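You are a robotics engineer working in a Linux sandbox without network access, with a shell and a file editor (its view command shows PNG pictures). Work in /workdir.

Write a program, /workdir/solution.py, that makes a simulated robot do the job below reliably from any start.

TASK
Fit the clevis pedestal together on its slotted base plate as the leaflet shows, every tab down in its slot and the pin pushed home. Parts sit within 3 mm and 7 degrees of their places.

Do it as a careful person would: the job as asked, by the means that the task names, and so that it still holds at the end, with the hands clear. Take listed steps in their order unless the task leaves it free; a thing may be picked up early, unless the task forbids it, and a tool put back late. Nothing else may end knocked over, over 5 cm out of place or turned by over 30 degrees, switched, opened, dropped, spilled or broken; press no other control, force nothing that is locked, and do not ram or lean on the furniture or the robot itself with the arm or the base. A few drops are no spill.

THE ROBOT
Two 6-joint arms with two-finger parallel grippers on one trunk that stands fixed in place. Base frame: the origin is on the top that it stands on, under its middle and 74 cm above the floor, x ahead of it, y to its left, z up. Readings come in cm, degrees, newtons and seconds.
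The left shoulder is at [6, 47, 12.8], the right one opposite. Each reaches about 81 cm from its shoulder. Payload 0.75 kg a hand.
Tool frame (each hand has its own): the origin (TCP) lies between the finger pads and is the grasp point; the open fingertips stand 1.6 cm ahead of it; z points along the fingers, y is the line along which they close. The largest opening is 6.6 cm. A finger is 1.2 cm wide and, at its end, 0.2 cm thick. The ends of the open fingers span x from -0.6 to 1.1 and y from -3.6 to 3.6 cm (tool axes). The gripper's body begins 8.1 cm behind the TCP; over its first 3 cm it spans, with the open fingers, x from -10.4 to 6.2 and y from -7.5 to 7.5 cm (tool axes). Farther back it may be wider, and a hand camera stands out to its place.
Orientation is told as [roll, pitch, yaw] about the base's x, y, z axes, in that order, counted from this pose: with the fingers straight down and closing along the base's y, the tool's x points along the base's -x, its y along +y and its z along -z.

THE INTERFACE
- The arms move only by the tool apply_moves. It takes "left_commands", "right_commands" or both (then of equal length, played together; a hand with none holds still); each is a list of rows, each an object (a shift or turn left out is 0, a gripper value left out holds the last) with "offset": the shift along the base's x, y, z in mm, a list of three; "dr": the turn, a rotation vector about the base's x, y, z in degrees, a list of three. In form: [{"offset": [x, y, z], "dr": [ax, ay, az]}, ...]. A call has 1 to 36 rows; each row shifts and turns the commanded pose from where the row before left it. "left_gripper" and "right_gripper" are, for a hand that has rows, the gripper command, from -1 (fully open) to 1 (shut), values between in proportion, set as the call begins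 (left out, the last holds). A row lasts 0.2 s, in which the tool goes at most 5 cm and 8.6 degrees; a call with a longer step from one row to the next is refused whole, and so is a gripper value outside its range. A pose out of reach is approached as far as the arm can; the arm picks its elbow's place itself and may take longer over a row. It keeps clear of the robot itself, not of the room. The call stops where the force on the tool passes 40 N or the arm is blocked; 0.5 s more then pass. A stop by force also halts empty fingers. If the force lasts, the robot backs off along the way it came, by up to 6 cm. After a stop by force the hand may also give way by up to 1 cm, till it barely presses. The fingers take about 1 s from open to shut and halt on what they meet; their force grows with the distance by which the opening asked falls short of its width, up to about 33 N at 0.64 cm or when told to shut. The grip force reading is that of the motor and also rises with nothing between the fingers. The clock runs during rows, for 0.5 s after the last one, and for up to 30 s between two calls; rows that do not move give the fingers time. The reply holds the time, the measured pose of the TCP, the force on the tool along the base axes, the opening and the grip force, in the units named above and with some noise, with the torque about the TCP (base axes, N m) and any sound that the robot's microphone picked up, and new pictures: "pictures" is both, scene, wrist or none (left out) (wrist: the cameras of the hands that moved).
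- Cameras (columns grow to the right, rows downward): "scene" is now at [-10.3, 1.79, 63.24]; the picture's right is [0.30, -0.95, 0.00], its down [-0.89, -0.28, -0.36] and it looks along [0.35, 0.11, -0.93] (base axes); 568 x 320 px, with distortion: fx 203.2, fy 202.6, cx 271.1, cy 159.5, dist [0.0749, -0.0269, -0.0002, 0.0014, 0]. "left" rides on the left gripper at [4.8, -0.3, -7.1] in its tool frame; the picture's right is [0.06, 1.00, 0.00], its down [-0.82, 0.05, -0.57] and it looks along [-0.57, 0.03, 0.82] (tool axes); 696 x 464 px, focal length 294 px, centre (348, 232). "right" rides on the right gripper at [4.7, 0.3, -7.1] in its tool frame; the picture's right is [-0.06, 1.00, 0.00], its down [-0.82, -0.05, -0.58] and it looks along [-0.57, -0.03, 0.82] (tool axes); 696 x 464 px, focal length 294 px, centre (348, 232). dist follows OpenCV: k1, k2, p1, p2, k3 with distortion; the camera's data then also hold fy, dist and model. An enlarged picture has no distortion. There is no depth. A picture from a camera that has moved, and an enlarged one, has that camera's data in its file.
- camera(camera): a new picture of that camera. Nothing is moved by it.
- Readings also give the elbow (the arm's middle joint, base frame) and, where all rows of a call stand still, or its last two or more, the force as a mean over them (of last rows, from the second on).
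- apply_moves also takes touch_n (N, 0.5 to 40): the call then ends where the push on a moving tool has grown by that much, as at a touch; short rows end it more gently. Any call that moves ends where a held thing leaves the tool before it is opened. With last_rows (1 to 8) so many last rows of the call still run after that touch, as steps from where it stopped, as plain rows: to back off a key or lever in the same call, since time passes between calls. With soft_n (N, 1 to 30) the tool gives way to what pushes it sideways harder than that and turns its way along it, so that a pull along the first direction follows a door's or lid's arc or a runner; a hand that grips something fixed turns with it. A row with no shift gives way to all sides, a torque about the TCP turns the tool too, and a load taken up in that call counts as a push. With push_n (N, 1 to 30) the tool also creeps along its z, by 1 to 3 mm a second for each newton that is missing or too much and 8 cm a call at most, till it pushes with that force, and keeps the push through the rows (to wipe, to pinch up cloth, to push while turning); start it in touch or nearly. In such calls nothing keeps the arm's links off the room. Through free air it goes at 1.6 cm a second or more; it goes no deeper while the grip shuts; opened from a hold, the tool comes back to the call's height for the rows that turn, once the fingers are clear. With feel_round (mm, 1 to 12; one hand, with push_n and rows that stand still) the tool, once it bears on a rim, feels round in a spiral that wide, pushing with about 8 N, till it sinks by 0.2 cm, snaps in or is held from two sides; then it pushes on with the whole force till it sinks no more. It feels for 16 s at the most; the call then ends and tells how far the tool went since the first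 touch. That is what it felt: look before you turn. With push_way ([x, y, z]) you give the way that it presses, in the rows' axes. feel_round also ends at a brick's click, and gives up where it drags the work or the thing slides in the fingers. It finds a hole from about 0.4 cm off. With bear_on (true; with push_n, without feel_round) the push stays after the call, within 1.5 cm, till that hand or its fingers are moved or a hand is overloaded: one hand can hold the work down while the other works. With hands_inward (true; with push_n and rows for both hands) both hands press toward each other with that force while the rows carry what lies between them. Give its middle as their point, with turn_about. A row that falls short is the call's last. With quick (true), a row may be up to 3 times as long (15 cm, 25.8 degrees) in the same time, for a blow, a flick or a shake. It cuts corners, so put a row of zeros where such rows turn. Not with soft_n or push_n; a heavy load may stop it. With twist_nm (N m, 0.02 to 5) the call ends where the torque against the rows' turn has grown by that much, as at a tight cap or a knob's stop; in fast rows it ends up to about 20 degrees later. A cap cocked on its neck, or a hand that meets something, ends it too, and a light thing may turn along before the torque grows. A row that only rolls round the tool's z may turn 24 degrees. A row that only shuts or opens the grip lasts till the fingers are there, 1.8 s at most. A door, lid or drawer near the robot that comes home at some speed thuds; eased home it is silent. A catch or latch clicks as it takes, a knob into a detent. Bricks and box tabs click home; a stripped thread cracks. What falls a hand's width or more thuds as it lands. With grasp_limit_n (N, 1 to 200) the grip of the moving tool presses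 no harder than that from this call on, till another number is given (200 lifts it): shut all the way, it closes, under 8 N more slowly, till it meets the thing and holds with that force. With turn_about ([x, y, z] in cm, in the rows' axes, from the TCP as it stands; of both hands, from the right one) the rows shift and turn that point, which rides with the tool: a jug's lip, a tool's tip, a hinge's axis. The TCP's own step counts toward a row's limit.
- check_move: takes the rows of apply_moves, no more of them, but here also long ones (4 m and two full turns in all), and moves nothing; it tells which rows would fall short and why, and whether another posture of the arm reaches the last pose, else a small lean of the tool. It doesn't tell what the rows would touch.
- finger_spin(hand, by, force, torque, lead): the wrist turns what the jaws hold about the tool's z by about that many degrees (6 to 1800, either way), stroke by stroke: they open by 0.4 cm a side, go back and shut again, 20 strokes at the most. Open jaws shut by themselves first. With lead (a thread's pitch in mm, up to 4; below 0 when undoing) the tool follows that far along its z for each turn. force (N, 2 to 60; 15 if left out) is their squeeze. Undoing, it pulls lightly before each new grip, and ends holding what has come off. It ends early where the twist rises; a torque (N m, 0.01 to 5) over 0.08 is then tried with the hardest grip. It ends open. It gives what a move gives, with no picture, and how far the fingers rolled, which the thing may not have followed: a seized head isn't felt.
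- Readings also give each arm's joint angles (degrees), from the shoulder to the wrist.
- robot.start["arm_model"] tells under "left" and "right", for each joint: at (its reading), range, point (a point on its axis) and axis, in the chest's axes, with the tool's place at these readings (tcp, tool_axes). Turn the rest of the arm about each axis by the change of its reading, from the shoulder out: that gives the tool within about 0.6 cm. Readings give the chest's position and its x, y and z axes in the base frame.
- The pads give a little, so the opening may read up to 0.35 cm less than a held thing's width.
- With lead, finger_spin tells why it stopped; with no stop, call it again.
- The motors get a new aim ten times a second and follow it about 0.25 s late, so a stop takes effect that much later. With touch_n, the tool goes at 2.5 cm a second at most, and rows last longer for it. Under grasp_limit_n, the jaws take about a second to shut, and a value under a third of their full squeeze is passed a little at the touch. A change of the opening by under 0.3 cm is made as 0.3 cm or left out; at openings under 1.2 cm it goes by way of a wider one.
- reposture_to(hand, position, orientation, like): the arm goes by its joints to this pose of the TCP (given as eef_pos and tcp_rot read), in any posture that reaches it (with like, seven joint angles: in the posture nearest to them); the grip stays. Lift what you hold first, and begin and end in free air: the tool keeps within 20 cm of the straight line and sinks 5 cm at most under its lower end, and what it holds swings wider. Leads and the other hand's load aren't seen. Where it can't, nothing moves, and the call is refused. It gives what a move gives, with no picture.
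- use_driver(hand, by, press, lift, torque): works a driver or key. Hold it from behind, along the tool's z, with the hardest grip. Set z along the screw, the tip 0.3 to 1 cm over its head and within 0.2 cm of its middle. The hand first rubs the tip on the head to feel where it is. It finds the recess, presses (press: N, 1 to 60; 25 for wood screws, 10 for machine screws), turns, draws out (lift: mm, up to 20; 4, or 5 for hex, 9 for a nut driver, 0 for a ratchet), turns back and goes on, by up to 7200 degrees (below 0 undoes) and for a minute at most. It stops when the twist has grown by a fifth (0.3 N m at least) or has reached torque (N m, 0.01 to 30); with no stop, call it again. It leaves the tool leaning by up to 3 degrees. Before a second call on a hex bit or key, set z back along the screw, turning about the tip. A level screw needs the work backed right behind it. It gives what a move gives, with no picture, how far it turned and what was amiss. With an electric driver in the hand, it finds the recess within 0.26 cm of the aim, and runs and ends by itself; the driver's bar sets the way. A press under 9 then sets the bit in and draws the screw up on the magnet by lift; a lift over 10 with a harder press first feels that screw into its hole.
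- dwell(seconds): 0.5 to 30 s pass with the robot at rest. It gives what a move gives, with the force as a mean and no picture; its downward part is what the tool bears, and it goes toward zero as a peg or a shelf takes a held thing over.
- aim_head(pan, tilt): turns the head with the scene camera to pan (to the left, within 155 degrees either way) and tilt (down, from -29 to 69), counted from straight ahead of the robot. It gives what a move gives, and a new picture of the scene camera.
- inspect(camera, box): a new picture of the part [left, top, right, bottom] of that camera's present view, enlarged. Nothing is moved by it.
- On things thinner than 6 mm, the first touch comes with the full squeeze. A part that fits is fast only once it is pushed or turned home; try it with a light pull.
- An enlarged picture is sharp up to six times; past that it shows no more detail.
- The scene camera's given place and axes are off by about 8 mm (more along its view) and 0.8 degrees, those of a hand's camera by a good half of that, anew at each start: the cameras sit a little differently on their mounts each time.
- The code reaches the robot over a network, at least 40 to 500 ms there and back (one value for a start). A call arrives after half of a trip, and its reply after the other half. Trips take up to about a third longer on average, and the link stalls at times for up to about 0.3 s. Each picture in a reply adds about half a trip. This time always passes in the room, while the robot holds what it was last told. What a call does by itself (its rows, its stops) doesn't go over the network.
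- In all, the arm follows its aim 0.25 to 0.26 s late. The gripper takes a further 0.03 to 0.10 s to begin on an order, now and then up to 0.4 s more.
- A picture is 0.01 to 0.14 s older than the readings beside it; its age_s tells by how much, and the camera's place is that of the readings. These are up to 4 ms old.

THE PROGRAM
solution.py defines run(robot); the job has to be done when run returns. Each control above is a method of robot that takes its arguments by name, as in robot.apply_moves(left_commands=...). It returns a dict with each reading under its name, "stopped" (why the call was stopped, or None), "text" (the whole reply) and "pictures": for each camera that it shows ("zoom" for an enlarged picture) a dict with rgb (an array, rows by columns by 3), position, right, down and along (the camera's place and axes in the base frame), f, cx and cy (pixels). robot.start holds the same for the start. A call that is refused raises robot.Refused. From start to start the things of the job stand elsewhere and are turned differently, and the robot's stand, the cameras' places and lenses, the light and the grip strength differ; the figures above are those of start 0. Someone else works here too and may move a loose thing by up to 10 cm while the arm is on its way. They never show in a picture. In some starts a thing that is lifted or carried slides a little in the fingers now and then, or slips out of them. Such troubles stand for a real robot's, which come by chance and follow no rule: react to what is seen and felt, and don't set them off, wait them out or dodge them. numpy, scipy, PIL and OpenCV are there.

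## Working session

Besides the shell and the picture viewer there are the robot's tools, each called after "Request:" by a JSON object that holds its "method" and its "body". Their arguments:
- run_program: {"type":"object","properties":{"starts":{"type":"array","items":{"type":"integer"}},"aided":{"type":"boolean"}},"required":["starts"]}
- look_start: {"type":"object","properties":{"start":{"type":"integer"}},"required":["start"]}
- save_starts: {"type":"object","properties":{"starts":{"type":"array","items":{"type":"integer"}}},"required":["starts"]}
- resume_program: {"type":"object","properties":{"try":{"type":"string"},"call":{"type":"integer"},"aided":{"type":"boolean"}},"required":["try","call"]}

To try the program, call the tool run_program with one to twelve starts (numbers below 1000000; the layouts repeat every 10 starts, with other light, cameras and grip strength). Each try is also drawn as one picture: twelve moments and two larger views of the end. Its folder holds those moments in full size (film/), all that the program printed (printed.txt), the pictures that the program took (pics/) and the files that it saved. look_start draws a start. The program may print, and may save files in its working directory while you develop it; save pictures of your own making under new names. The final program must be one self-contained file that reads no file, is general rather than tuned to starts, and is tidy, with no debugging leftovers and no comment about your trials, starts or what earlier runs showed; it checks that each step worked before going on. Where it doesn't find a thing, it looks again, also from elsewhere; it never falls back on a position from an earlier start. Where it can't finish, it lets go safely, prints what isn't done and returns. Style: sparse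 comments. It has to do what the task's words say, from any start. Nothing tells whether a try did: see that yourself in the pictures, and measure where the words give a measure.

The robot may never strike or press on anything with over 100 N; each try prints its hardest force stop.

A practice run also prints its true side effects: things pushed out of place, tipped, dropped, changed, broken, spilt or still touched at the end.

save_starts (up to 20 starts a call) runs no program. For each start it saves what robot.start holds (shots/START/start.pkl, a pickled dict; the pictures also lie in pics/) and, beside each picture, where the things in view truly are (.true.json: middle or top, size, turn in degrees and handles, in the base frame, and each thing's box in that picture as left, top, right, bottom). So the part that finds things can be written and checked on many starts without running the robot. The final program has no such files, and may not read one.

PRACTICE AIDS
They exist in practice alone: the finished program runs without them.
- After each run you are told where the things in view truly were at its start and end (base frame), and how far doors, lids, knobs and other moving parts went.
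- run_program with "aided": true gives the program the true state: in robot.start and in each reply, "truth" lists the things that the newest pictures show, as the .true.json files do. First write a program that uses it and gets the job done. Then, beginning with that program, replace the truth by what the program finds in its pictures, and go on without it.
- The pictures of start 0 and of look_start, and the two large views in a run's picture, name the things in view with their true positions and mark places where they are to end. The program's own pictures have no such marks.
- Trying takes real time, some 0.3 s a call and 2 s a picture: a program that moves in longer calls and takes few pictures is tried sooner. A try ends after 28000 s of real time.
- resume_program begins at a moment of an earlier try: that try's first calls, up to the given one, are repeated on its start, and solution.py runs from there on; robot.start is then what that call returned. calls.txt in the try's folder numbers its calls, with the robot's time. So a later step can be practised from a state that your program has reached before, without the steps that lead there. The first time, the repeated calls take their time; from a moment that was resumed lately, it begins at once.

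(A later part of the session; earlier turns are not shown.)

```bash
cd /workdir && cat src/f_rig.py src/fa_survey.py src/g_bench.py
```

```text
# ---------------------------------------------------------------- the hands and the cameras

FINGER = (block(-2, 7.4, 0, 2.8, 16, 15.9) + block(-22.7, 19.3, 5.5, 27.5, -42, -42.1),
          block(-27, 28, 6, 28, -49, -60) + block(-22.7, 19.3, 6, 28, -42, -81))
FINGER_EDGES = ([(15.14, 19.8, -22), (7.37, 3.6, 16)], [(7.37, 0, 16), (-1.97, 0, 16), (-21.96, 5.43, -40)],
                [(5.74, 4.95, -25), (8.34, 7.28, -41)])
FINGERS = {side: Shape(*(Hull(np.array(piece) * [1, side, 1]) for piece in FINGER)) for side in PAIR}
PALM = Shape(Hull(block(-34, 40, -76, 76, -80, -108)), Hull(block(25, 62, -12, 12, -66, -90)),
             Hull(block(-38, 38, -40, 40, -106, -240)), Hull(block(-114, -30, -24, 24, -104, -152)))


def hand(T, width):
    return [Body(FINGERS[side], T @ pose(Y * side * width / 2)) for side in PAIR] + [Body(PALM, T)]


class Rig:
    """Keeps track of the base plate, of the joints' offsets and of how the cameras sit on their mounts."""
    PLATE = slice(0, 3)
    MOUNT = {'scene': slice(3, 9), 'left': slice(9, 15), 'right': slice(15, 21)}
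    OFFSETS = {'left': slice(21, 27), 'right': slice(27, 33)}

    def __init__(self, link, arms):
        self.link, self.arms = link, {arm.name: arm for arm in arms}
        mount, offsets = np.r_[2.5, 3, 6, [0.35 * DEG] * 3], np.array([0.8, 0.8, 0.8, 2.5, 2.5, 2.5]) * DEG
        sigma = np.r_[0, 0, 0, 5, 5, 10, [0.6 * DEG] * 3, mount, mount, offsets, offsets]
        self.state, self.cov = np.zeros(len(sigma)), np.diag(sigma ** 2)
        self.lenses = dict(link.robot.start['pictures'])
        self.mounts = {arm.name: inv(arm.told()) @ camera_pose(self.lenses[arm.name]) for arm in arms}
        for arm in arms:
            arm.offsets = self.state[self.OFFSETS[arm.name]]

    @property
    def base(self):
        return level(*self.state[:2], PLATE, self.state[2])

    def loosen(self, mm, degrees):
        self.cov[self.PLATE, self.PLATE] += np.diag([mm, mm, degrees * DEG]) ** 2

    def put(self, T):
        """Takes a rough new place for the base plate."""
        self.state[self.PLATE] = *T[:2, 3], yaw_of(T)
        self.cov[self.PLATE] = self.cov[:, self.PLATE] = 0
        self.loosen(12, 2)

    def seating(self, name):
        return motion(self.state[self.MOUNT[name]], np.zeros(3))

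    def camera(self, name, T=None):
        if name == 'scene':
            return camera_pose(self.lenses[name]) @ self.seating(name)
        return (self.arms[name].T if T is None else T) @ self.mounts[name] @ self.seating(name)

    def hands(self):
        return [body for arm in self.arms.values() for body in hand(arm.T, arm.width)]

    def zoom(self, name, middle, width):
        """An enlarged picture; its middle and width are given in focal lengths."""
        lens = self.lenses[name]
        size = np.array(lens['rgb'].shape[1::-1])
        half = size / 2 * np.clip(width * lens['f'] / size[0], 0.14, 1)
        k1, k2 = lens.get('dist', (0, 0))[:2]
        r2 = min(middle @ middle, 1.5)
        middle = (middle * (1 + k1 * r2 + k2 * r2 ** 2) * lens['f'] + [lens['cx'], lens['cy']]).clip(half, size - half)
        corners = np.r_[middle - half, middle + half].round().astype(int).tolist()
        return self.link.call('inspect', camera=name, box=corners)['pictures']['zoom']

    def panorama(self, f=1000.0):
        """The table before the robot in one view, put together from enlarged pictures."""
        self.lenses['scene'] = self.link.call('aim_head', pan=0, tilt=69)['pictures']['scene']
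        p = carry(inv(self.camera('scene')), block(-40, 440, -460, 500, 0, 0))
        low, high = (p[:, :2] / p[:, 2:]).min(0), (p[:, :2] / p[:, 2:]).max(0)
        size, centre = tuple(((high - low) * f).astype(int)), -low * f
        total = 0
        for part in product((1 / 8, 3 / 8, 5 / 8, 7 / 8), (1 / 6, 3 / 6, 5 / 6)):
            tile = self.zoom('scene', low + (high - low) * part, 0.33 * (high - low)[0])
            rows, cols = (np.bartlett(n + 2)[1:-1] ** 3 for n in tile['rgb'].shape[:2])
            layers = np.dstack([tile['rgb'], np.ones(tile['rgb'].shape[:2])]) * np.outer(rows, cols)[..., None]
            scale = f / tile['f']
            shift = centre - 0.5 - scale * (np.array([tile['cx'], tile['cy']]) - 0.5)
            total += cv2.warpAffine(layers.astype(np.float32), np.c_[scale * np.eye(2), shift], size)
        rgb = (total[..., :3] / np.maximum(total[..., 3:], 1e-30)).round().astype(np.uint8)
        view = View(dict(tile, rgb=rgb, f=f, cx=centre[0], cy=centre[1]), 'scene')
        view.T = self.placed(view)
        return view

    def view(self, name, around=None, span=None):
        """A new picture, enlarged so that it is span wide at the given point."""
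        if around is None:
            picture = self.link.call('camera', camera=name)['pictures'][name]
        else:
            p = carry(inv(self.camera(name)), around)
            picture = self.zoom(name, p[:2] / max(p[2], 20), span / max(p[2], 20))
        view = View(picture, name)
        if name != 'scene':
            view.q = self.arms[name].joints(view.told @ inv(self.mounts[name]))
        view.T, view.hands = self.placed(view), self.hands()
        return view

    def placed(self, view):
        return view.told @ self.seating('scene') if view.name == 'scene' else self.camera(view.name, self.tool(view))

    def tool(self, view):
        arm = self.arms[view.name]
        return arm.chain.forward(view.q + arm.offsets)

    def sight_fingers(self, arm):
        """Finds the camera's place on the hand from where the open fingers show."""
        view = self.view(arm.name)
        view.T, view.hands = self.mounts[arm.name], []
        edges = Shape(*(Wire((np.array(line) + Y * arm.width / 2) * [1, side, 1])
                        for line in FINGER_EDGES for side in PAIR))
        found = fit([view], [Body(edges, np.eye(4))], [], spread((2.5, 3, 6), 0.35, view.T), view.eye)
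        if found.share > 0.7:
            mount, back = self.MOUNT[arm.name], np.kron(np.eye(2), view.T[:3, :3].T)
            self.state[mount] = gap(inv(view.T) @ inv(found.move) @ view.T, np.eye(4))
            self.cov[mount, mount] = back @ found.cov @ back.T + np.diag([0.4, 0.4, 1.0, *[0.15 * DEG] * 3]) ** 2
        return found.share > 0.7

    def rates(self, view, pivot):
        """How the base plate seems to move in this view with each of the unknowns."""
        def twists(T):
            R = T[:3, :3]
            return np.block([[R, np.cross(R.T, pivot - T[:3, 3]).T], [0 * R, R]])

        H = np.zeros((6, len(self.state)))
        H[:, self.PLATE] = twists(pose(self.base[:3, 3]))[:, [0, 1, 5]]
        H[:, self.MOUNT[view.name]] = -twists(view.T)
        if view.name != 'scene':
            arm = self.arms[view.name]
            H[:, self.OFFSETS[view.name]] = -arm.chain.twists(view.q + arm.offsets, pivot)
        return H

    def register(self, views, built, others):
        """Lays what is built on each view and learns from that; gives the views that suit, their cameras put right."""
        good = []
        for view in views:
            base = self.base
            view.put(self.placed(view))
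            pivot, H = base[:3, 3], self.rates(view, base[:3, 3])
            prior = H @ self.cov @ H.T + np.diag([0.4] * 3 + [0.1 * DEG] * 3) ** 2
            found = fit([view], [Body(body.shape, base @ body.T) for body in built], others,
                        np.linalg.cholesky(prior), pivot, crowd=2000, rounds=6)
            note('   register', view.name, '%.2f %.0f' % (found.share, found.amount), found.z)  #D
            if found.share < 0.42 or found.amount < 60:
                continue
            gain = self.cov @ H.T @ np.linalg.inv(prior)
            self.state += gain @ gap(found.move @ base, base)
            self.cov -= gain @ (prior - found.cov) @ gain.T
            if view.name != 'scene':
                offsets = self.OFFSETS[view.name]
                self.cov[offsets, offsets] += np.eye(6) * (0.03 * DEG) ** 2
            good.append((view, inv(found.move @ base) @ view.T))
        for view, T in good:
            view.put(self.base @ T)
        return [view for view, _ in good]


# ---------------------------------------------------------------- finding things

HUES = ((TABLE, 0, 0), (STEEL, 0.24, 0.22), (STEEL, 0.33, 0.1), (STEEL, 0.16, 0.14), (WOOD, 0.47, -0.11),
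        (WOOD, 0.3, -0.15), (BRASS, 0.44, -0.49))


def attitudes(kind, tilted):
    """The ways in which a part may be turned: as it rests on the level, or tilted anyhow."""
    k = np.arange(260) + 0.5
    tilts = Rotation.from_euler('zx', np.c_[k * 2.39996, np.arccos(1 - k / 130)]).as_matrix() if tilted else kind.rests
    found, ups, turns = [], [], kind.turns[:, :3, :3]
    for R in tilts:
        if not any((turns @ R[2] @ up).max() > np.cos(9 * DEG) for up in ups):
            ups.append(R[2])
            alike = (turns @ R[2] @ R[2] > 0.999).sum()
            count = int(np.ceil(kind.shape.radius * (1.0 if tilted else 2.0) / alike))
            found += [spin @ R for spin in spun(Z, count * alike)[:count]]
    return np.array(found)


def sweep(view, shape, turns, heights, pixels, cap):
    """Scores and poses of the shape's best attitudes with its middle at one of some neighbouring pixels."""
    rows, mean = shape.rows[::-(-len(shape.rows) // 1500) | 1], pixels.mean(0)
    middles = view.on_plane(mean[None], heights[:, None])
    eyes = np.einsum('kij,ki->kj', turns, view.eye - middles) + shape.middle
    a, b = (eyes @ rows[:, k:k + 3].T > (rows[:, :3] * rows[:, k:k + 3]).sum(1) for k in (6, 9))
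    run = np.cumsum(np.choose(rows[:, 13].astype(int), [a | b, a & b, a ^ b]) * rows[:, 12], axis=1)
    marks = (np.arange(len(turns))[:, None] + (np.arange(90) + 0.5) / 90).ravel()
    picks = np.searchsorted((run / run[:, -1:] + np.arange(len(turns))[:, None]).ravel(), marks) % len(rows)
    rows = rows[picks].reshape(len(turns), 90, -1)
    seen = ~Body(shape, np.eye(4)).hides(np.repeat(eyes, 90, 0), rows[..., :3].reshape(-1, 3)).reshape(-1, 90)
    points = (rows[..., :3] - shape.middle) @ turns.transpose(0, 2, 1) + middles[:, None]
    at = view.project(points)
    along = view.project(points + rows[..., 3:6] @ turns.transpose(0, 2, 1)) - at
    weights = (seen * np.linalg.norm(along, axis=2) * run[:, -1:] / 90).astype(np.float32)
    bins = np.round(np.arctan2(along[..., 0], -along[..., 1]) * BINS / np.pi).astype(int) % BINS
    stride = np.array([1, view.size[0]])
    cells = (np.round(at - mean).astype(int) @ stride + bins * view.size.prod()).astype(np.int32)
    found = view.distances().take(cells[..., None] + (pixels @ stride).astype(np.int32), mode='clip')
    scores = (weights[:, None] @ (0.62 - np.minimum(found, cap) / cap))[:, 0] / weights.sum(1, keepdims=True) ** 0.5
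    return [(scores[k].max(), pose(view.on_plane(pixels[scores[k].argmax()], heights[k]), turns[k]) @ pose(-shape.middle))
            for k in np.argsort(-scores.max(1))[:8]]


class Survey:
    """What a view of the whole table shows, by colours and by edges."""
    STEP = 2

    def __init__(self, view):
        self.view = view
        tone = np.log(cv2.GaussianBlur(view.rgb.astype(np.float32), (0, 0), 1.2)[::self.STEP, ::self.STEP] + 12)
        chroma = tone[..., ::2] - tone[..., 1:2]
        green = chroma.sum(2) < np.percentile(chroma.sum(2), 50)
        chroma -= np.median(chroma[green], axis=0)
        hues = np.array(HUES)
        self.hue = hues[np.linalg.norm(chroma[..., None, :] - hues[:, 1:], axis=3).argmin(2), 0].astype(np.uint8)
        self.corners = cv2.convexHull(cv2.findNonZero(self.grown(self.hue == TABLE, -3).astype(np.uint8)))
        self.table = cv2.fillConvexPoly(np.zeros_like(self.hue), self.corners, 1) > 0

    def outline(self):
        return self.view.on_plane(self.corners[:, 0] * self.STEP, 0)[:, :2].astype(np.float32)

    @staticmethod
    def grown(mask, by):
        disc = cv2.getStructuringElement(cv2.MORPH_ELLIPSE, (2 * abs(by) + 1,) * 2)
        return (cv2.dilate if by > 0 else cv2.erode)(mask.astype(np.uint8), disc) > 0

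    def covered(self, *bodies):
        mask = np.zeros(self.hue.shape, bool)
        for body in bodies:
            at = self.view.project(body.cloud) / self.STEP
            (u0, v0), (u1, v1) = np.clip([at.min(0) - 2, at.max(0) + 3], 0, mask.shape[::-1]).astype(int)
            v, u = np.mgrid[v0:v1, u0:u1].reshape(2, -1)
            if len(u):
                mask[v, u] |= body.hides(self.view.eye, self.view.on_plane(np.c_[u, v] * self.STEP, -30))
        return mask

    def boards(self):
        count, labels, stats, _ = cv2.connectedComponentsWithStats(self.grown(self.hue == WOOD, -1).astype(np.uint8))
        found = []
        for k in range(1, count):
            if stats[k, 4] > 1200:
                points = self.view.on_plane(np.argwhere(labels == k)[:, ::-1] * self.STEP, PLATE)[:, :2]
                corners = cv2.boxPoints(cv2.minAreaRect(points.astype(np.float32)))
                found.append(Body(Shape(Prism([corners], 0, PLATE, step=3)), np.eye(4)))
        return found

    def leads(self, kind, spots, raised, tilted, count):
        """Rough poses of such a part with its middle on the spots."""
        pixels, turns, found = np.argwhere(spots), attitudes(kind, tilted), []
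        pixels = pixels[(pixels % 2 == 0).all(1) if tilted else pixels.sum(1) % 2 == 0]
        low, high = (kind.heights(turns, up) for up in (False, True))
        patches = pixels // 36 @ [1000, 1]
        for patch in np.unique(patches):
            v, u = pixels[patches == patch].T
            found += sweep(self.view, kind.shape, turns, high if raised[v, u].mean() > 0.5 else low,
                           np.c_[u, v] * self.STEP, 7 if tilted else 4.5)
        parts = []
        for _, T in sorted(found, key=lambda lead: -lead[0]):
            if len(parts) < count and all(misfit(kind, T, part.T) > 7 for part in parts):
                parts.append(Part(kind, T))
        return parts

    def refine(self, part, known, floors, tilted):
        """Lays a roughly placed part on the picture; gives its merit and the pixels that it covers."""
        kind, guess = part.kind, carry(part.T, part.shape.middle)
        racked = any(over(body, guess) for body in floors)
        middle = self.view.on_plane(self.view.project(guess), kind.heights(part.T[None, :3, :3], racked))
        part.T = shifted(part.T, middle - guess)
        ray = np.r_[unit(middle - self.view.eye) * (8 if tilted else 0.7), 0, 0, 0]
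        for mm, degrees in ((3, 6), (1, 2)) if tilted else ((2, (0.3, 0.3, 3)), (0.5, (0.3, 0.3, 1))):
            rack = [Body(kind.rack, part.T)] if racked and kind.rack and part.T[2, 2] > 0.99 else []
            match = fit([self.view], [part], known + rack, np.c_[spread((mm, mm, 0), degrees), ray], middle,
                        tries=int(mm > 1), crowd=150, rounds=2)
            part.T = match.move @ part.T
            if match.share < 0.4:
                return 0, None
        mask = self.covered(part)
        pure = np.isin(self.hue[mask], kind.hues).sum() / (mask.sum() + 1)
        part.note = (match.share, match.amount, pure)  #D
        return match.amount * (1 - 0.45 / match.share) * (pure > 0.6), mask

    def find(self, wanted, known, floors, tilted=False, near=None):
        """The wanted kinds of part, among what the known bodies leave unexplained or where near says."""
        free = self.grown(self.table, 4) & (~self.grown(self.covered(*known), 3) if near is None else near)
        raised, options = self.covered(*floors), []
        for kind in dict.fromkeys(wanted):
            own, fitting = (self.grown(free & np.isin(self.hue, hues), -1) for hues in (kind.hues[:1], kind.hues))
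            spots = self.grown(own, 8) & self.grown(self.grown(fitting, 7), -6) & self.grown(self.table, -2)
            if kind.hues[0] == WOOD and near is None:
                spots &= ~raised
            for part in self.leads(kind, spots, raised, tilted, 40 if tilted else 6 + 4 * wanted.count(kind)):
                merit, mask = self.refine(part, known, floors, tilted)
                options += [(merit, part, mask)] * bool(merit > 4)
        found, taken = [], np.zeros_like(free)
        for _, part, mask in sorted(options, key=lambda option: -option[0]):
            if taken[mask].mean() < 0.3 and sum(p.kind is part.kind for p in found) < wanted.count(part.kind):
                found.append(part)
                taken |= mask
        return found


# ---------------------------------------------------------------- moving about the bench


def facing(p, yaw, lean=0.0):
    """A tool pose whose camera looks along the yaw, with the fingers leaning that way; in degrees."""
    return pose(p, rot(Z * yaw * DEG) @ rot(-Y * lean * DEG) @ DOWN)


def pillar(x, y, r, top):
    return Hull([(a, b, z) for a, b in circle(x, y, r, 12) for z in (0, top)])


class Bench:
    """What stands where, and how the hands get about without touching it."""

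    def __init__(self, robot):
        self.link = Link(robot)
        self.arms = [Arm(self.link, name) for name in ('left', 'right')]
        self.rig = Rig(self.link, self.arms)
        self.built = [Body(BASE, np.eye(4))]
        self.loose, self.boards, self.racks, self.outline = [], [], [], None
        mast = Hull(block(-22, 22, -22, 22, 100, 101) + block(-88, -44, -20, 20, 380, 381))
        feet = [pillar(*arm.chain.shoulder[:2], r, top) for arm in self.arms for r, top in ((104, 20), (58, 170))]
        self.trunk = Body(Shape(pillar(0, 0, 50, 52), Hull(block(-36, 36, -36, 36, 52, 105)), mast, *feet), np.eye(4))

    def other(self, arm):
        return self.arms[arm is self.arms[0]]

    def assembly(self):
        return [Body(body.shape, self.rig.base @ body.T) for body in self.built]

    def things(self):
        return self.assembly() + self.loose + self.boards + self.racks

    def obstacles(self, *but):
        return np.vstack([body.cloud for body in self.things() + [self.trunk] if body not in but])

    def clearings(self, *but):
        """A few places between the arms where the table is barest."""
        spots = np.array(list(product(range(60, 400, 15), range(-240, 241, 15))), float)
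        inside = [cv2.pointPolygonTest(self.outline, tuple(spot), True) for spot in spots]
        bare = np.minimum(cKDTree(self.obstacles(*but)[:, :2]).query(spots)[0], np.array(inside) - 25)
        merit, found = np.minimum(bare, 70) - 0.05 * np.abs(spots[:, 1]), []
        for _ in range(5):
            found.append(spots[merit.argmax()])
            merit[np.linalg.norm(spots - found[-1], axis=1) < 70] = -np.inf
        return found

    @staticmethod
    def bulk(arm, T, width=None):
        """The hand and its load as hulls."""
        load = [Body(arm.load.shape.envelope, T @ arm.hold)] if arm.load else []
        return hand(T, max(arm.width, arm.opening) if width is None else width) + load

    @staticmethod
    def room(hulls, points):
        """The hulls' distance from the points, from the table and from the leaflet behind the trunk."""
        corners = np.vstack([carry(body.T, solid.hull.points) for body in hulls for solid in body.shape.solids])
        low, high = corners.min(0), corners.max(0)
        near = points[((points > low - 40) & (points < high + 40)).all(1)]
        return min(clearance(hulls, near), low[2], low[0] + 85, 40)

    @staticmethod
    def apart(hulls, others):
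        return clearance(hulls, np.vstack([body.cloud for body in others]))

    @staticmethod
    def between(arm, start, goal):
        q = arm.chain.posture(start)
        q = arm.chain.inverse(start, arm.joints()) if q is None else q
        return [start] + [arm.chain.forward(q + arm.offsets) for q in arm.line(q - arm.offsets, goal, 25, 25)]

    def route(self, arm, start, goal, margin=14):
        """The lowest way up, across and down that is clear of the things on the table."""
        points = self.obstacles(arm.load, self.other(arm).load)
        for height in min(start[2, 3], goal[2, 3]) + np.arange(0, 220, 12):
            a, b = (shifted(T, Z * max(0, height - T[2, 3])) for T in (start, goal))
            if all(self.room(self.bulk(arm, T), points) > margin for T in self.between(arm, a, b)):
                return [a] * (a[2, 3] > start[2, 3]).item() + [b] * (b[2, 3] > goal[2, 3]).item() + [goal]
        raise Trouble(f'no clear way for the {arm.name} hand')

    def crosses(self, arm, way):
        other = self.other(arm)
        standing = self.bulk(other, other.T)
        now = self.apart(self.bulk(arm, arm.T), standing)
        return any(self.apart(self.bulk(arm, T), standing) < min(12, now - 1)
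                   for a, b in zip([arm.T] + way, way) for T in self.between(arm, a, b))

    def travel(self, arm, goal, finish=2.0):
        if norm(gap(goal, arm.T) / [4, 4, 4, 0.03, 0.03, 0.03]) < 1:
            return
        arm.anchor()
        way = self.route(arm, arm.T, goal)
        if self.crosses(arm, way):
            other = self.other(arm)
            other.move(*self.route(other, other.T, self.rest(other)), finish=6)
        arm.move(*way, speed=28 if arm.load else 42, finish=finish)

    @staticmethod
    def rest(arm):
        return facing((300, 300 * arm.side, 190), -40 * arm.side)

    def lookout(self, arm, body, poses, width):
        """A pose from which this hand sees the body well and is clear of the other hand at all those poses."""
        points, target = self.obstacles(self.other(arm).load), body.cloud.mean(0)
        busy = thinned(np.vstack([piece.cloud for T in poses for piece in hand(T, width)] + [body.cloud]), 8)
        cover = self.assembly() + hand(poses[0], width) + [self.trunk] + [p for p in self.loose if p.at[2] < 60]
        mount, now = inv(arm.T) @ self.rig.camera(arm.name), arm.T
        toward = np.arctan2(*(target - arm.chain.shoulder)[1::-1]) / DEG
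        best = (0, None)
        for yaw, lean in product(toward + np.arange(-60, 61, 20), (20, 32, 44)):
            for distance in range(170, 330, 25):
                T = facing((0, 0, 0), yaw, lean)
                T = shifted(T, target - carry(T @ mount, np.array([0, -0.2, 1]) * distance))
                hulls = hand(T, WIDEST)
                if clearance(hulls, busy) > 25 and self.room(hulls, points) > 20 and arm.reaches(T):
                    eye = (T @ mount)[:3, 3]
                    seen = thinned(body.cloud, 5)
                    seen = seen[~np.any([thing.hides(eye, seen) for thing in cover], axis=0)]
                    area = len(thinned(seen @ (T @ mount)[:3, :2], 6))
                    score = area ** 0.5 / (distance + 250 + 0.1 * norm(gap(T, now)[:3]))
                    best = max(best, (score, T), key=lambda option: option[0])
                    break
        if best[1] is None:
            raise Trouble(f'the {arm.name} hand has no place to watch from')
        return best[1]
```

```bash
cd /workdir && cat src/h_plan.py; cat dev/dbg.py build.py dev/lib.py dev/sub.py
```

```text
# ---------------------------------------------------------------- choosing grips

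SLACK, PLAY = 8.0, 3.5
DEAREST = 14.0


def awkwardness(arm, tools):
    """A rough cost of each of these tool poses for the arm."""
    wrist = tools[..., :3, :3] @ arm.chain.wrist + tools[..., :3, 3] - arm.chain.shoulder
    outward, ahead = unit(wrist * [1, 1, 0]), tools[..., :3, 2]
    aside, stretch = np.cross(Z, outward), np.linalg.norm(wrist, axis=-1) / arm.chain.span
    lean, roll = (np.arccos(c.clip(-1, 1)) for c in (-ahead[..., 2], (tools[..., :3, 1] * aside).sum(-1)))
    cost = ((lean / (40 * DEG)) ** 2 + 2 * (ahead * aside).sum(-1) ** 2 + 0.25 * (roll / (80 * DEG)) ** 3
            + (np.maximum(stretch - 0.88, 0) / 0.1) ** 2)
    return np.where((stretch < 0.98) & (lean < 82 * DEG), cost, np.inf)


def backed(T, by):
    return T @ pose(-Z * by)


class Options:
    """What it costs an arm to hold a part in one of some poses, for each grip; guessed first, tested on demand."""

    def __init__(self, arm, poses, grips, openings, points, away, extra=0.0):
        self.arm, self.poses, self.openings, self.points, self.away = arm, poses, openings, points, away
        self.tools = poses[:, None] @ grips
        self.cost = np.maximum(awkwardness(arm, self.tools), awkwardness(arm, pose(away) @ self.tools) - 0.5) + extra
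        self.tested = np.zeros(self.cost.shape, bool)

    def confirmed(self, grip):
        """Whether this grip's best pose has been tested; tests it if not."""
        k = self.cost[:, grip].argmin()
        if self.tested[k, grip]:
            return True
        T, self.tested[k, grip] = self.tools[k, grip], True
        room = Bench.room(hand(T, min(self.openings[grip], WIDEST)), self.points)
        if (room > 0.4 and all(self.arm.reaches(P) for P in (T, shifted(T, self.away), backed(T, 35)))
                and all(Bench.room(hand(shifted(T, self.away * part), self.openings[grip] - 2 * PLAY), self.points) > 0.4
                        for part in (0.2, 0.4, 0.6))
                and self.arm.allowed(T, min(self.openings[grip], WIDEST))):
            self.cost[k, grip] += 2.5 * max(1 - room / 5, 0) ** 2
        else:
            self.cost[k, grip] = np.inf
        return False

    def pose(self, grip):
        return self.poses[self.cost[:, grip].argmin()]


class Hold:
    """An arm's grip on a part, and the part's pose for which it is meant."""

    def __init__(self, arm, T, grip, width):
        self.arm, self.T, self.grip, self.width = arm, T, grip, width

    @property
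    def tool(self):
        return self.T @ self.grip

    @property
    def opening(self):
        return min(self.width + 2 * SLACK, WIDEST)


class Planner:
    """Finds how a part gets from where it is into a seat: in one hand, or passed from one to the other."""

    def __init__(self, bench, part, seats):
        self.bench, self.part, kind = bench, part, part.kind
        self.points = bench.obstacles(part)
        self.grips, self.widths, self.costs = kind.grips, kind.widths, kind.costs.copy()
        holder = next((arm for arm in bench.arms if arm.load is part), None)
        if holder:
            self.grips = np.concatenate([self.grips, inv(holder.hold)[None]])
            self.widths, self.costs = np.r_[self.widths, holder.width], np.r_[self.costs, 0]
        self.fitting = {len(kind.grips)}
        base = bench.rig.base
        goals = np.concatenate([base @ shifted(seat, kind.out * kind.short) @ kind.turns for seat in seats])
        self.starts, self.ends = {}, {}
        for arm in bench.arms:
            start = Options(arm, part.T @ kind.turns, self.grips, self.widths + 2 * SLACK, self.points, 40 * Z)
            if holder:
                start.cost[:], start.tested[:] = np.inf, True
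                start.cost[0, -1] = 0 if arm is holder else np.inf
            far = np.linalg.norm(goals[:, :3, 3] - arm.chain.shoulder, axis=1)[:, None] / 500
            self.starts[arm] = start
            self.ends[arm] = Options(arm, goals, self.grips, self.widths + 2 * PLAY, self.points,
                                     base[:3, :3] @ kind.out * (kind.gates[0] + 25), far)

    def fits(self, grip):
        """Whether the grip is known to keep the hand off the part; tests it if not."""
        if grip in self.fitting:
            return True
        self.fitting.add(grip)
        if clearance(hand(self.grips[grip], self.widths[grip] + 4), self.part.shape.cloud) < 0.8:
            self.costs[grip] = np.inf
        return False

    def hold(self, options, grip):
        return Hold(options.arm, options.pose(grip), self.grips[grip], self.widths[grip])

    def direct(self, limit):
        arms = self.bench.arms
        while True:
            total = np.array([self.starts[arm].cost.min(0) + self.ends[arm].cost.min(0) + self.costs for arm in arms])
            if total.min() > limit:
                return None
            k, grip = np.unravel_index(total.argmin(), total.shape)
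            start, end = self.starts[arms[k]], self.ends[arms[k]]
            if self.fits(grip) and start.confirmed(grip) and end.confirmed(grip):
                return total.min(), [self.hold(start, grip), self.hold(end, grip)]

    def shortlist(self, options, count=36):
        """The cheapest holds that stand the tests."""
        found, left = [], np.zeros(len(self.costs))
        while len(found) < count:
            total = options.cost.min(0) + self.costs + left
            grip = total.argmin()
            if total[grip] > DEAREST:
                break
            if self.fits(grip) and options.confirmed(grip):
                found.append((total[grip] - left[grip], self.hold(options, grip)))
                alike = np.abs(self.grips - self.grips[grip])[:, :3].max(1) < (0.2, 0.2, 0.2, 5)
                left = left + 1.5 * alike.all(1)
                left[grip] = np.inf
        return found

    @cached_property
    def clearings(self):
        return self.bench.clearings(self.part)

    def meeting(self, giver, taker, turn):
        """The part's pose in which both hands can have it, low over a bare stretch of the table."""
        grips = giver.grip, turn @ taker.grip
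        shut, nearing = hand(grips[0], giver.width + 2 * PLAY), hand(grips[1], taker.opening)
        pairs = (shut, hand(grips[1], taker.width)), (hand(grips[0], giver.width), nearing)
        if any(Bench.apart(*pair[::way]) < 4 for pair in pairs for way in PAIR):
            return None
        down, across = unit(grips[0][:3, 2] + grips[1][:3, 2]), unit(grips[0][:3, 2] - grips[1][:3, 2])
        world = np.array([-Z, -Y * giver.arm.side, np.cross(Z, Y * giver.arm.side)])
        R = world.T @ np.array([down, across, np.cross(down, across)])
        for spot, rise, yaw in product(self.clearings, (55, 80, 110, 150), (0, 25, -25)):
            T = pose((*spot, rise), rot(Z * yaw * DEG) @ R) @ pose(-self.part.shape.middle)
            tools = [(arm, backed(T @ grip, by)) for arm, grip in zip((giver.arm, taker.arm), grips) for by in (0, 50)]
            if max(awkwardness(*tool) for tool in tools) < 5.5:
                hulls = [Body(body.shape, T @ body.T) for body in shut + nearing] + [Body(self.part.shape.envelope, T)]
                if Bench.room(hulls, self.points) > 15 and all(arm.reaches(tool) for arm, tool in tools):
                    return T
        return None

    def passed(self, limit):
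        options = []
        for arm in self.bench.arms:
            givers = self.shortlist(self.starts[arm])
            takers = self.shortlist(self.ends[self.bench.other(arm)]) if givers else []
            for (a, giver), (b, taker) in product(givers, takers):
                grips = self.part.kind.turns @ taker.grip
                angles = np.arccos((grips[:, :3, 2] @ giver.grip[:3, 2]).clip(-1, 1)) / DEG
                apart = np.linalg.norm((grips - giver.grip)[:, :3] @ np.r_[TIP, 1], axis=1)
                costs = a + b + 2.5 + ((angles - 105) / 40) ** 2 + 10 / (apart + 1)
                options += [(costs[k], giver, taker, self.part.kind.turns[k])
                            for k in np.nonzero((angles > 60) & (angles < 155) & (apart > 10) & (costs < limit))[0]]
        for cost, giver, taker, turn in sorted(options, key=lambda option: option[0])[:1500]:
            T = self.meeting(giver, taker, turn)
            if T is not None:
                return cost, [giver, Hold(giver.arm, T, giver.grip, giver.width),
                              Hold(taker.arm, T @ turn, taker.grip, taker.width), taker]
        return None

    def holds(self):
        """The holds from the first to the last."""
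        best = self.direct(DEAREST)
        if best is None or best[0] > 6:
            best = self.passed(best[0] if best else 2 * DEAREST) or best
        if best is None:
            raise Trouble(f'no grip brings the {self.part.kind.name} to its seat')
        self.cost = best[0]  #D
        return best[1]




import pickle, time, os
np.set_printoptions(suppress=True, precision=2, linewidth=250)
cv2.setNumThreads(1)
_D = {'n': 0, 'job': None, 'log': None}
def watch_job(job):
    _D['job'] = job; _D['log'] = open('log.txt', 'w')
def note(*a):
    if _D['log']: print('%.0f' % _D['job'].link.readings['clock'], *a, file=_D['log'], flush=True)
def describe(h):
    T = h.tool; return f"| {h.arm.name[0]} tip{carry(h.grip,TIP).round()} at{T[:3,3].round()} z{T[:3,2]} face{np.arctan2(-T[1,0],-T[0,0])/DEG:.0f}"
def snap(tag, views, bodies, others=()):
    if not _D['log']: return
    ims = []
    for view in views:
        im = (255 * (view.rgb / 255.) ** .75).astype(np.uint8)
        for k, group in enumerate([bodies[:1], bodies[1:]]):
            if group:
                t = Trace(view, group, [o for o in list(bodies) + list(others) if o not in group], limit=2500)
                for p in view.project(t.points): cv2.circle(im, tuple((p * 16).round().astype(int)), 7, [(255, 0, 0), (255, 255, 0)][k], -1, cv2.LINE_AA, 4)
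        ims.append((im[::-1, ::-1, ::-1] if view.name != 'scene' else im[..., ::-1]))
    h = min(len(i) for i in ims)
    cv2.imwrite('d%04.0f_%s.jpg' % (_D['job'].link.readings['clock'], tag), np.hstack([i[:h] for i in ims]))
def keep(job, survey):
    if not _D['log']: return
    v = survey.view
    pickle.dump(dict(rgb=v.rgb, f=v.f, cx=v.centre[0] + .5, cy=v.centre[1] + .5, T=v.T, start=job.link.robot.start, read=job.link.readings, state=job.rig.state, cov=job.rig.cov,
                     built=[(p.kind.name, p.T) for p in job.built[1:]], loose=[(p.kind.name, p.T) for p in job.loose],
                     racks=[(k.name, r.T) for r in job.racks for k in STEPS if k.rack is r.shape]), open('pan%04.0f.pkl' % job.link.readings['clock'], 'wb'))
import glob,sys
final='--final' in sys.argv
files=sorted(glob.glob('/workdir/src/[a-y]*.py'))+([] if final else ['/workdir/dev/dbg.py'])+[a for a in sys.argv[1:] if a[0]!='-']
s=''.join(open(f).read() for f in files)
if final: s=''.join(l for l in s.splitlines(True) if not l.rstrip().endswith('#D'))
open('/workdir/solution.py','w').write(s.rstrip()+'\n')
compile(s,'solution.py','exec')
import glob
_src=''.join(open(f).read() for f in sorted(glob.glob('/workdir/src/[a-y]*.py'))+['/workdir/dev/dbg.py'])
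open('/tmp/_lib.py','w').write(_src)
exec(compile(_src,'/tmp/_lib.py','exec'))
import sys,pickle,time,json
sys.path.insert(0,'/workdir')
from mont import mont
np.set_printoptions(suppress=True,precision=2,linewidth=200)
def draw(view,bodies,others=(),s=2,crop=None,gamma=0.75):
    im=cv2.resize((255*(view.rgb/255.)**gamma).astype(np.uint8),None,fx=s,fy=s,interpolation=cv2.INTER_CUBIC); allp=[]
    for k,b in enumerate(bodies):
        t=Trace(view,[b],[o for o in list(bodies)+list(others) if o is not b],limit=5000)
        for p in view.project(t.points):
            q=(p+.5)*s-.5; allp.append(q); cv2.circle(im,tuple((q*16).round().astype(int)),14,[(255,0,0),(255,255,0),(0,255,255),(255,0,255)][k%4],-1,cv2.LINE_AA,4)
    if crop and allp:
        a=np.maximum(np.min(allp,0)-crop,0).astype(int);b=(np.max(allp,0)+crop).astype(int); im=im[a[1]:b[1],a[0]:b[0]]
    return np.ascontiguousarray(im)
def pan(s,run='014'):
    d=pickle.load(open(f'/workdir/runs/{run}_start{s}/pan.pkl','rb')); T=d['T']
    return View(dict(d,position=T[:3,3]/10,right=T[:3,0],down=T[:3,1],along=T[:3,2]),'scene'),d
KINDS={k.name:k for k in STEPS}; KINDS['slotted base plate']=PLINTH; SHAPES={n:k.shape for n,k in KINDS.items()}
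def true_bodies(truth):
    out=[]
    for t in truth:
        if t['name'] not in SHAPES: continue
        sh=SHAPES[t['name']]; c=(sh.rows[:,:3].min(0)+sh.rows[:,:3].max(0))/2
        out.append(Part(KINDS[t['name']],level(*np.array(t['centre'])*10,t['yaw']*DEG)@pose(-c)))
    return out
def sub(f,a,b):
    f='/workdir/src/'+f if not f.startswith('/') else f
    s=open(f).read(); assert s.count(a)==1,(f,a,s.count(a)); open(f,'w').write(s.replace(a,b))
def cut(f,a,z,b):
    "replace from marker a up to (not including) marker z (None: end) by b"
    f='/workdir/src/'+f if not f.startswith('/') else f
    s=open(f).read(); assert s.count(a)==1,(f,a,s.count(a)); i=s.index(a); j=len(s) if z is None else s.index(z,i+1); open(f,'w').write(s[:i]+b+s[j:])
```

```bash
cd /workdir && cat src/k_job.py
```

```text
# ---------------------------------------------------------------- the job

class Entry:
    """The way of a held part into its seat."""

    def __init__(self, rig, arm, seat):
        self.rig, self.arm, self.seat, self.kind = rig, arm, seat, arm.load.kind
        self.nose = carry(inv(seat), seat[:3, 3] - self.kind.out * (self.kind.gates[0] if self.kind.short else TAB))

    @property
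    def outward(self):
        return self.rig.base[:3, :3] @ self.kind.out

    def at(self, out):
        return self.rig.base @ shifted(self.seat, self.kind.out * out) @ inv(self.arm.hold)

    def error(self):
        """How far out the part's leading end is, and how far aside."""
        T, home = self.arm.T @ self.arm.hold, self.rig.base @ self.seat
        note('    at', gap(inv(self.rig.base) @ T, self.seat) / [1, 1, 1, DEG, DEG, DEG], self.arm.reading('wrist_force'))  #D
        shift = carry(T, self.nose) - carry(home, self.nose)
        return shift @ self.outward, norm(np.cross(shift, self.outward))

    def line_up(self):
        """Comes up to the first opening in steps that all go one way, so that the joints' lag gets known."""
        gate = self.kind.gates[0]
        for out in (10, 7, 5, 4, 3.2, 2.5, 1.8):
            self.arm.move(self.at(gate + out), speed=2, finish=0.5)
            if self.error()[1] < 0.6 and out < 6:
                break

    def through(self, gate, feel):
        arm = self.arm
        if gate < self.kind.gates[0]:
            arm.move(self.at(gate + 2), speed=3, learn=False)
        for beyond in (4, 7, 10):
            arm.move(self.at(gate - beyond), speed=1.5, learn=False)
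            if self.error()[0] < gate - 2.2:
                return True
            if arm.reading('wrist_force') @ self.outward > 4:
                break
        if feel:
            arm.feel(-self.outward)
        return feel and self.error()[0] < gate - 2.2

    def finish(self):
        if not self.arm.adrift:
            self.arm.move(self.at(self.kind.short or -2), speed=2, learn=False)
        return self.error()[0] < self.kind.short + 3.3

    def withdraw(self):
        by = self.kind.gates[0] + 13 - self.error()[0]
        self.arm.move(shifted(self.arm.T, self.outward * by), speed=3, learn=False)
        self.arm.anchor()


class Job(Bench):

    def park(self):
        for arm in self.arms:
            if norm(gap(arm.T, self.rest(arm))) > 15:
                self.travel(arm, self.rest(arm), finish=6)

    def survey(self):
        """Looks over the table with the hands out of the way, and finds the base plate again."""
        self.park()
        survey = Survey(self.rig.panorama())
        self.rig.loosen(2, 1)
        if not self.rig.state[:2].any() or not self.rig.register([survey.view], self.built, self.loose):
            steel = survey.grown(survey.grown(survey.hue == STEEL, 4), -22) & survey.table
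            state, cov = self.rig.state.copy(), self.rig.cov.copy()
            for lead in survey.leads(PLINTH, steel, np.zeros_like(steel), False, 5):
                self.rig.put(nearest(PLINTH, lead.T, self.rig.base))
                if self.rig.register([survey.view], self.built, []):
                    break
                self.rig.state[:], self.rig.cov[:] = state, cov
            else:
                raise Trouble('the base plate is not to be seen')
        return survey

    def calibrate(self, arm):
        """Learns the arm's errors from how the base plate shows in a few postures."""
        for place, yaw, lean in (((0, 50, 136), -90, 0), ((0, 10, 100), -20, 0), ((30, 70, 100), -120, 30)):
            T = facing(self.rig.base[:3, 3] + np.array(place) * [1, arm.side, 1], yaw * arm.side, lean)
            if arm.reaches(T):
                self.travel(arm, T, finish=4)
                self.rig.register([self.rig.view(arm.name)], self.built, [])
        self.park()

    def begin(self):
        for arm in self.arms:
            self.travel(arm, self.rest(arm), finish=6)
            self.rig.sight_fingers(arm)
        self.survey()
        for arm in self.arms:
            self.calibrate(arm)
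        survey = self.survey()
        self.boards, self.outline = survey.boards(), survey.outline()
        self.loose = survey.find([kind for kind in STEPS for _ in kind.seats], self.assembly() + [self.trunk],
                                 self.boards)
        self.racks = [Body(part.kind.rack, part.T) for part in self.loose
                      if part.kind.rack and part.T[2, 2] > 0.99 and any(over(board, part.at) for board in self.boards)]
        if any(part.kind.short and part.T[:3, 0] @ self.rig.base[:3, 0] < 0 for part in self.loose):
            self.rig.state[2] += np.pi
        snap('survey', [survey.view], self.loose + self.assembly())  #D

    def search(self, kind):
        """Brings the list of loose parts up to date, and looks for missing ones however they may lie."""
        survey = self.survey()
        fixed = self.assembly() + self.racks + [self.trunk]
        for part in list(self.loose):
            found = fit([survey.view], [part], fixed + self.loose, spread(1.5, 1), tries=1)
            if found.share < 0.55 or part.doubted:
                self.loose.remove(part)
        missing = [k for k in STEPS for _ in range(len(self.vacant(k)) - sum(p.kind is k for p in self.loose))]
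        note('search', [k.name for k in missing])  #D
        self.loose += survey.find(missing, self.assembly() + self.loose + [self.trunk], self.boards)
        snap('search', [survey.view], self.loose + self.assembly())  #D
        keep(self, survey)  #D

    def vacant(self, kind):
        return [seat for seat in kind.seats if not any(getattr(part, 'seat', None) is seat for part in self.built)]

    def cover(self, *but):
        return [body for body in self.things() + [self.trunk] if body not in but]

    def spot(self, arm, part, S, earlier=()):
        """Measures a part with this hand's camera; gives its pose and the views."""
        middle = carry(part.T, part.shape.middle)
        views = [*earlier, self.rig.view(arm.name, middle, 70 + 2.6 * part.shape.radius)]
        found = fit(views, [part], self.cover(part), S, middle)
        note('  spot', np.array(found.shares), '%.0f' % found.amount, gap(found.move @ part.T, part.T) / [1, 1, 1, DEG, DEG, DEG])  #D
        snap('spot', views, [Body(part.shape, found.move @ part.T)], self.cover(part))  #D
        if len(found.shares) < len(views) or min(found.shares) < 0.5:
            part.doubted = True
            raise Trouble(f'the {part.kind.name} is not where it was')
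        return found.move @ part.T, views

    def grasp(self, hold, part, S):
        """Measures the part from where the hand is and from just before it, goes in and shuts the fingers."""
        arm, arm.opening = hold.arm, hold.opening
        near = carry(inv(hold.grip), part.shape.cloud) - TIP
        inside = -near[np.abs(near[:, 0]) < 9, 2].min(initial=0)
        part.T = nearest(part.kind, part.T, hold.T)
        T, views = self.spot(arm, part, S)
        arm.move(backed(T @ hold.grip, inside + 28), backed(T @ hold.grip, inside + 12), speed=15)
        part.T = self.spot(arm, part, S, views)[0]
        goal = part.T @ hold.grip
        for by in [inside + 3] + [inside - 5] * int(inside > 8) + [0]:
            arm.move(backed(goal, by), speed=5)
            arm.settle(backed(goal, by), 2.2 if by else 1.2, TIP, 2)
            miss = gap(inv(arm.T) @ backed(goal, by), np.eye(4))
            if norm(miss) > 3.5:
                break
        else:
            arm.grip(0)
        note('  grasp', arm.name, '%.1f' % arm.width, arm.reading('grasp_force'), miss / [1, 1, 1, DEG, DEG, DEG])  #D
        if arm.opening or not hold.width - 4 < arm.width < hold.width + 2:
            arm.grip(hold.opening)
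            arm.move(backed(arm.T, 40), speed=10)
            raise Trouble(f'the fingers missed the {part.kind.name}')
        arm.load, arm.hold = part, motion(miss * [1, 0, 1, 0, 1, 0], np.zeros(3)) @ inv(hold.grip)

    def let_go(self, arm):
        arm.bear([(arm.T, np.zeros(3))], TIP)
        arm.load.T = arm.T @ arm.hold
        arm.load = None
        arm.grip(min(max(arm.width + 2 * PLAY + 1, 12.5), WIDEST))
        arm.move(backed(arm.T, 40), speed=8, finish=4)

    def vantage(self, hold):
        """A pose before the grip and a little aside, from which the part shows more than its rim."""
        points = self.obstacles()
        for by, aside in product((60, 85, 110), (35, -35, 0)):
            T = hold.tool @ pose((0, aside * np.sign(hold.tool[:3, 1] @ (hold.T[:3, 3] - hold.arm.chain.shoulder)), -by))
            if hold.arm.reaches(T) and self.room(hand(T, WIDEST), points) > 10:
                return T
        return backed(hold.tool, 35)

    def pick(self, hold, part):
        arm, arm.opening = hold.arm, WIDEST
        self.travel(arm, self.vantage(hold), finish=4)
        self.grasp(hold, part, spread((4, 4, 2), (1, 1, 3)))
        arm.move(shifted(arm.T, 22 * Z), speed=5, finish=4)

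    def hand_over(self, giving, taking, part):
        giver, taker = giving.arm, taking.arm
        taker.opening = WIDEST
        for arm, T in ((taker, self.vantage(taking)), (giver, backed(giving.tool, 50)), (taker, self.vantage(taking))):
            self.travel(arm, T)
        giver.move(giving.tool, speed=15)
        part.T = giver.T @ giver.hold
        self.grasp(taking, part, spread((5, 3, 5), (2, 7, 2), giver.T))
        self.let_go(giver)

    def watch(self, hold, part, start):
        """Brings the other hand to where it sees the seat."""
        out = self.rig.base[:3, :3] @ part.kind.out
        poses = [shifted(hold.tool, out * by) for by in (part.kind.gates[0], 0, part.kind.gates[0] + 15)]
        above = [shifted(T, Z * max(0, poses[-1][2, 3] + 60 - T[2, 3])) for T in (start, poses[-1])]
        poses += [backed(hold.tool, 40)] + self.between(hold.arm, *above)
        other = self.other(hold.arm)
        other.opening = WIDEST
        self.travel(other, self.lookout(other, Body(part.shape, shifted(hold.T, out * 8)), poses, hold.width), finish=5)

    def views(self, part, arms):
        """Both hands' pictures of a part near the base plate, their cameras put right by that plate."""
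        middle = carry(part.T, part.shape.middle)
        self.rig.loosen(0.7, 0.4)
        views = [self.rig.view(arms[0].name), self.rig.view(arms[1].name, middle, 160 + part.shape.radius)]
        views = self.rig.register(views, self.built, self.loose + [self.trunk])
        if not views:
            raise Trouble('the base plate is not where it was')
        return views

    def look(self, arm):
        """Measures how the part lies in the hand."""
        part = arm.load
        part.T = arm.T @ arm.hold
        views = self.views(part, (arm, self.other(arm)))
        T = arm.T
        part.T = T @ arm.hold
        for S, tries in ((spread((4, 1.5, 4), (2, 6, 2), T), 4), (spread(0.7, 1), 0)):
            found = fit(views, [part], self.cover(part), S, carry(T, TIP), tries)
            part.T = found.move @ part.T
        note('  look', np.array(found.shares), '%.0f' % found.amount, gap(inv(T) @ part.T @ inv(arm.hold), np.eye(4)) / [1, 1, 1, DEG, DEG, DEG], 'base', self.rig.state[:3] / [1, 1, DEG])  #D
        snap('look', views, [part] + self.assembly())  #D
        if found.share < 0.45:
            raise Trouble(f'the {part.kind.name} is not to be seen in the hand')
        arm.hold = inv(T) @ part.T

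    def insert(self, arm, seat):
        """Leads the held part into its seat; tells whether it went in."""
        kind = arm.load.kind
        entry = Entry(self.rig, arm, seat)
        self.travel(arm, entry.at(kind.gates[0] + 16))
        for attempt in range(5):
            self.look(arm)
            home = entry.at(kind.short)
            if self.room(hand(home, arm.width), self.obstacles(arm.load)) < -0.5 or not arm.reaches(home):
                raise Trouble(f'the {kind.name} has slid too far in the fingers')
            entry.line_up()
            if all(entry.through(gate, attempt > 0 and gate == TAB) for gate in kind.gates) and entry.finish():
                return True
            entry.withdraw()
        return False

    def examine(self, part, seat, arm):
        """Measures a part that was left in its seat; tells whether it is home."""
        T = inv(self.rig.base) @ part.T
        views = self.views(part, (arm, self.other(arm)))
        part.T = self.rig.base @ T
        for S, tries in ((spread(1 + 1.5 * abs(part.kind.out), 2, self.rig.base), 4), (spread(0.5, 0.7), 0)):
            found = fit(views, [part], self.cover(part), S, tries=tries)
            part.T = found.move @ part.T
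        off, askew = deviation(part.kind, part.T, self.rig.base @ seat)
        note('  examine', np.array(found.shares), '%.0f off %.2f askew %.1f' % (found.amount, off, askew / DEG), (inv(self.rig.base) @ part.T - seat)[:3, 3])  #D
        snap('examine', views, [part] + self.assembly())  #D
        if found.share < 0.45:
            part.doubted = True
            raise Trouble(f'the {part.kind.name} did not stay in its seat')
        return off < 1.3 and askew < 3 * DEG

    def press(self, part):
        """Pushes a part home with the fingertips; gives the arm that did it."""
        kind = part.kind
        side = np.cross(kind.out, Y)
        tips = np.array([pose(kind.crown, rot(Y * a * DEG) @ np.array([side * s, Y * s, -kind.out]).T) @ pose(-TIP)
                         for a in range(-70, 71, 10) for s in PAIR])
        opening = 13.0 if kind.shape is BOSS else 0.0
        out = self.rig.base[:3, :3] @ kind.out
        poses = np.array([T for T in part.T @ kind.turns if T[:3, :3] @ kind.out @ out > 0])
        options = [Options(arm, pose(out * 14) @ poses, tips, np.full(len(tips), opening + 2 * PLAY), self.obstacles(),
                           out * 10) for arm in self.arms]
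        while True:
            best = min(options, key=lambda option: option.cost.min())
            k = best.cost.min(0).argmin()
            if best.cost.min() > DEAREST:
                raise Trouble(f'no hand can press the {kind.name} home')
            if best.confirmed(k):
                break
        arm, T = best.arm, best.pose(k) @ tips[k]
        touch = next((by for by in np.arange(0, 20, 0.25) if clearance(hand(shifted(T, -out * by), opening), part.cloud) < 0), 14)
        left = (inv(self.rig.base) @ part.T - part.seat)[:3, 3] @ kind.out
        self.watch(Hold(arm, part.T, inv(part.T) @ T, opening), part, T)
        arm.opening = opening
        self.travel(arm, T)
        arm.move(shifted(T, -out * (touch + left + 1)), speed=1.5, learn=False)
        note('  press', arm.name, touch, left, gap(arm.T, T)[:3] @ out, arm.reading('wrist_force'))  #D
        arm.move(T, backed(T, 30), speed=8)
        arm.grip(WIDEST)
        part.T = shifted(part.T, -out * left)
        return arm

    def fit_one(self, kind):
        """One attempt at getting one more part of this kind home."""
        parts = [part for part in self.loose if part.kind is kind]
        if not parts:
            raise Trouble(f'no {kind.name} is to be seen')
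        held = [arm.load for arm in self.arms if arm.load]
        part = held[0] if held else min(parts, key=lambda p: norm(p.at - self.rig.base[:3, 3]))
        first, *passing, last = Planner(self, part, self.vacant(kind)).holds()
        note('==', kind.name, *(describe(h) for h in (first, *passing, last)))  #D
        goal = shifted(inv(self.rig.base) @ last.T, -kind.out * kind.short)
        part.seat = min(kind.seats, key=lambda seat: norm((seat - goal)[:3, 3]))
        if not passing:
            if not held:
                first.arm.opening = WIDEST
                self.travel(first.arm, self.vantage(first), finish=4)
            self.watch(last, part, first.tool)
        if not held:
            self.pick(first, part)
        if passing:
            self.hand_over(*passing, part)
            self.watch(last, part, last.arm.T)
        arm = last.arm
        if not self.insert(arm, goal):
            raise Trouble(f'the {kind.name} does not go in')
        self.let_go(arm)
        for _ in range(3):
            if self.examine(part, part.seat, arm):
                self.loose.remove(part)
                part.T = nearest(kind, inv(self.rig.base) @ part.T, part.seat)
                part.T = motion(gap(part.T, part.seat) / 2, part.seat[:3, 3]) @ part.seat
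                self.built.append(part)
                return
            arm = self.press(part)
        raise Trouble(f'the {kind.name} does not go home')

    def work(self):
        self.begin()
        for kind in STEPS:
            troubles = 0
            while self.vacant(kind):
                try:
                    self.fit_one(kind)
                except Trouble as trouble:
                    note('TROUBLE', trouble)  #D
                    print('TROUBLE', self.link.readings['clock'], trouble)  #D
                    troubles += 1
                    if troubles > 3:
                        raise
                    for arm in self.arms:
                        if arm.load and arm.width < 2:
                            arm.load.doubted, arm.load = True, None
                    if not any(arm.load for arm in self.arms):
                        self.search(kind)


def run(robot):
    job = Job(robot)
    watch_job(job)  #D
    try:
        job.work()
    except Trouble as trouble:
        print(f'Stopped: {trouble}.')
    left = [f'{len(job.vacant(kind))} x {kind.name}' for kind in STEPS if job.vacant(kind)]
    print('Not fitted: ' + ', '.join(left) if left else 'The pedestal is fitted together.')
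```

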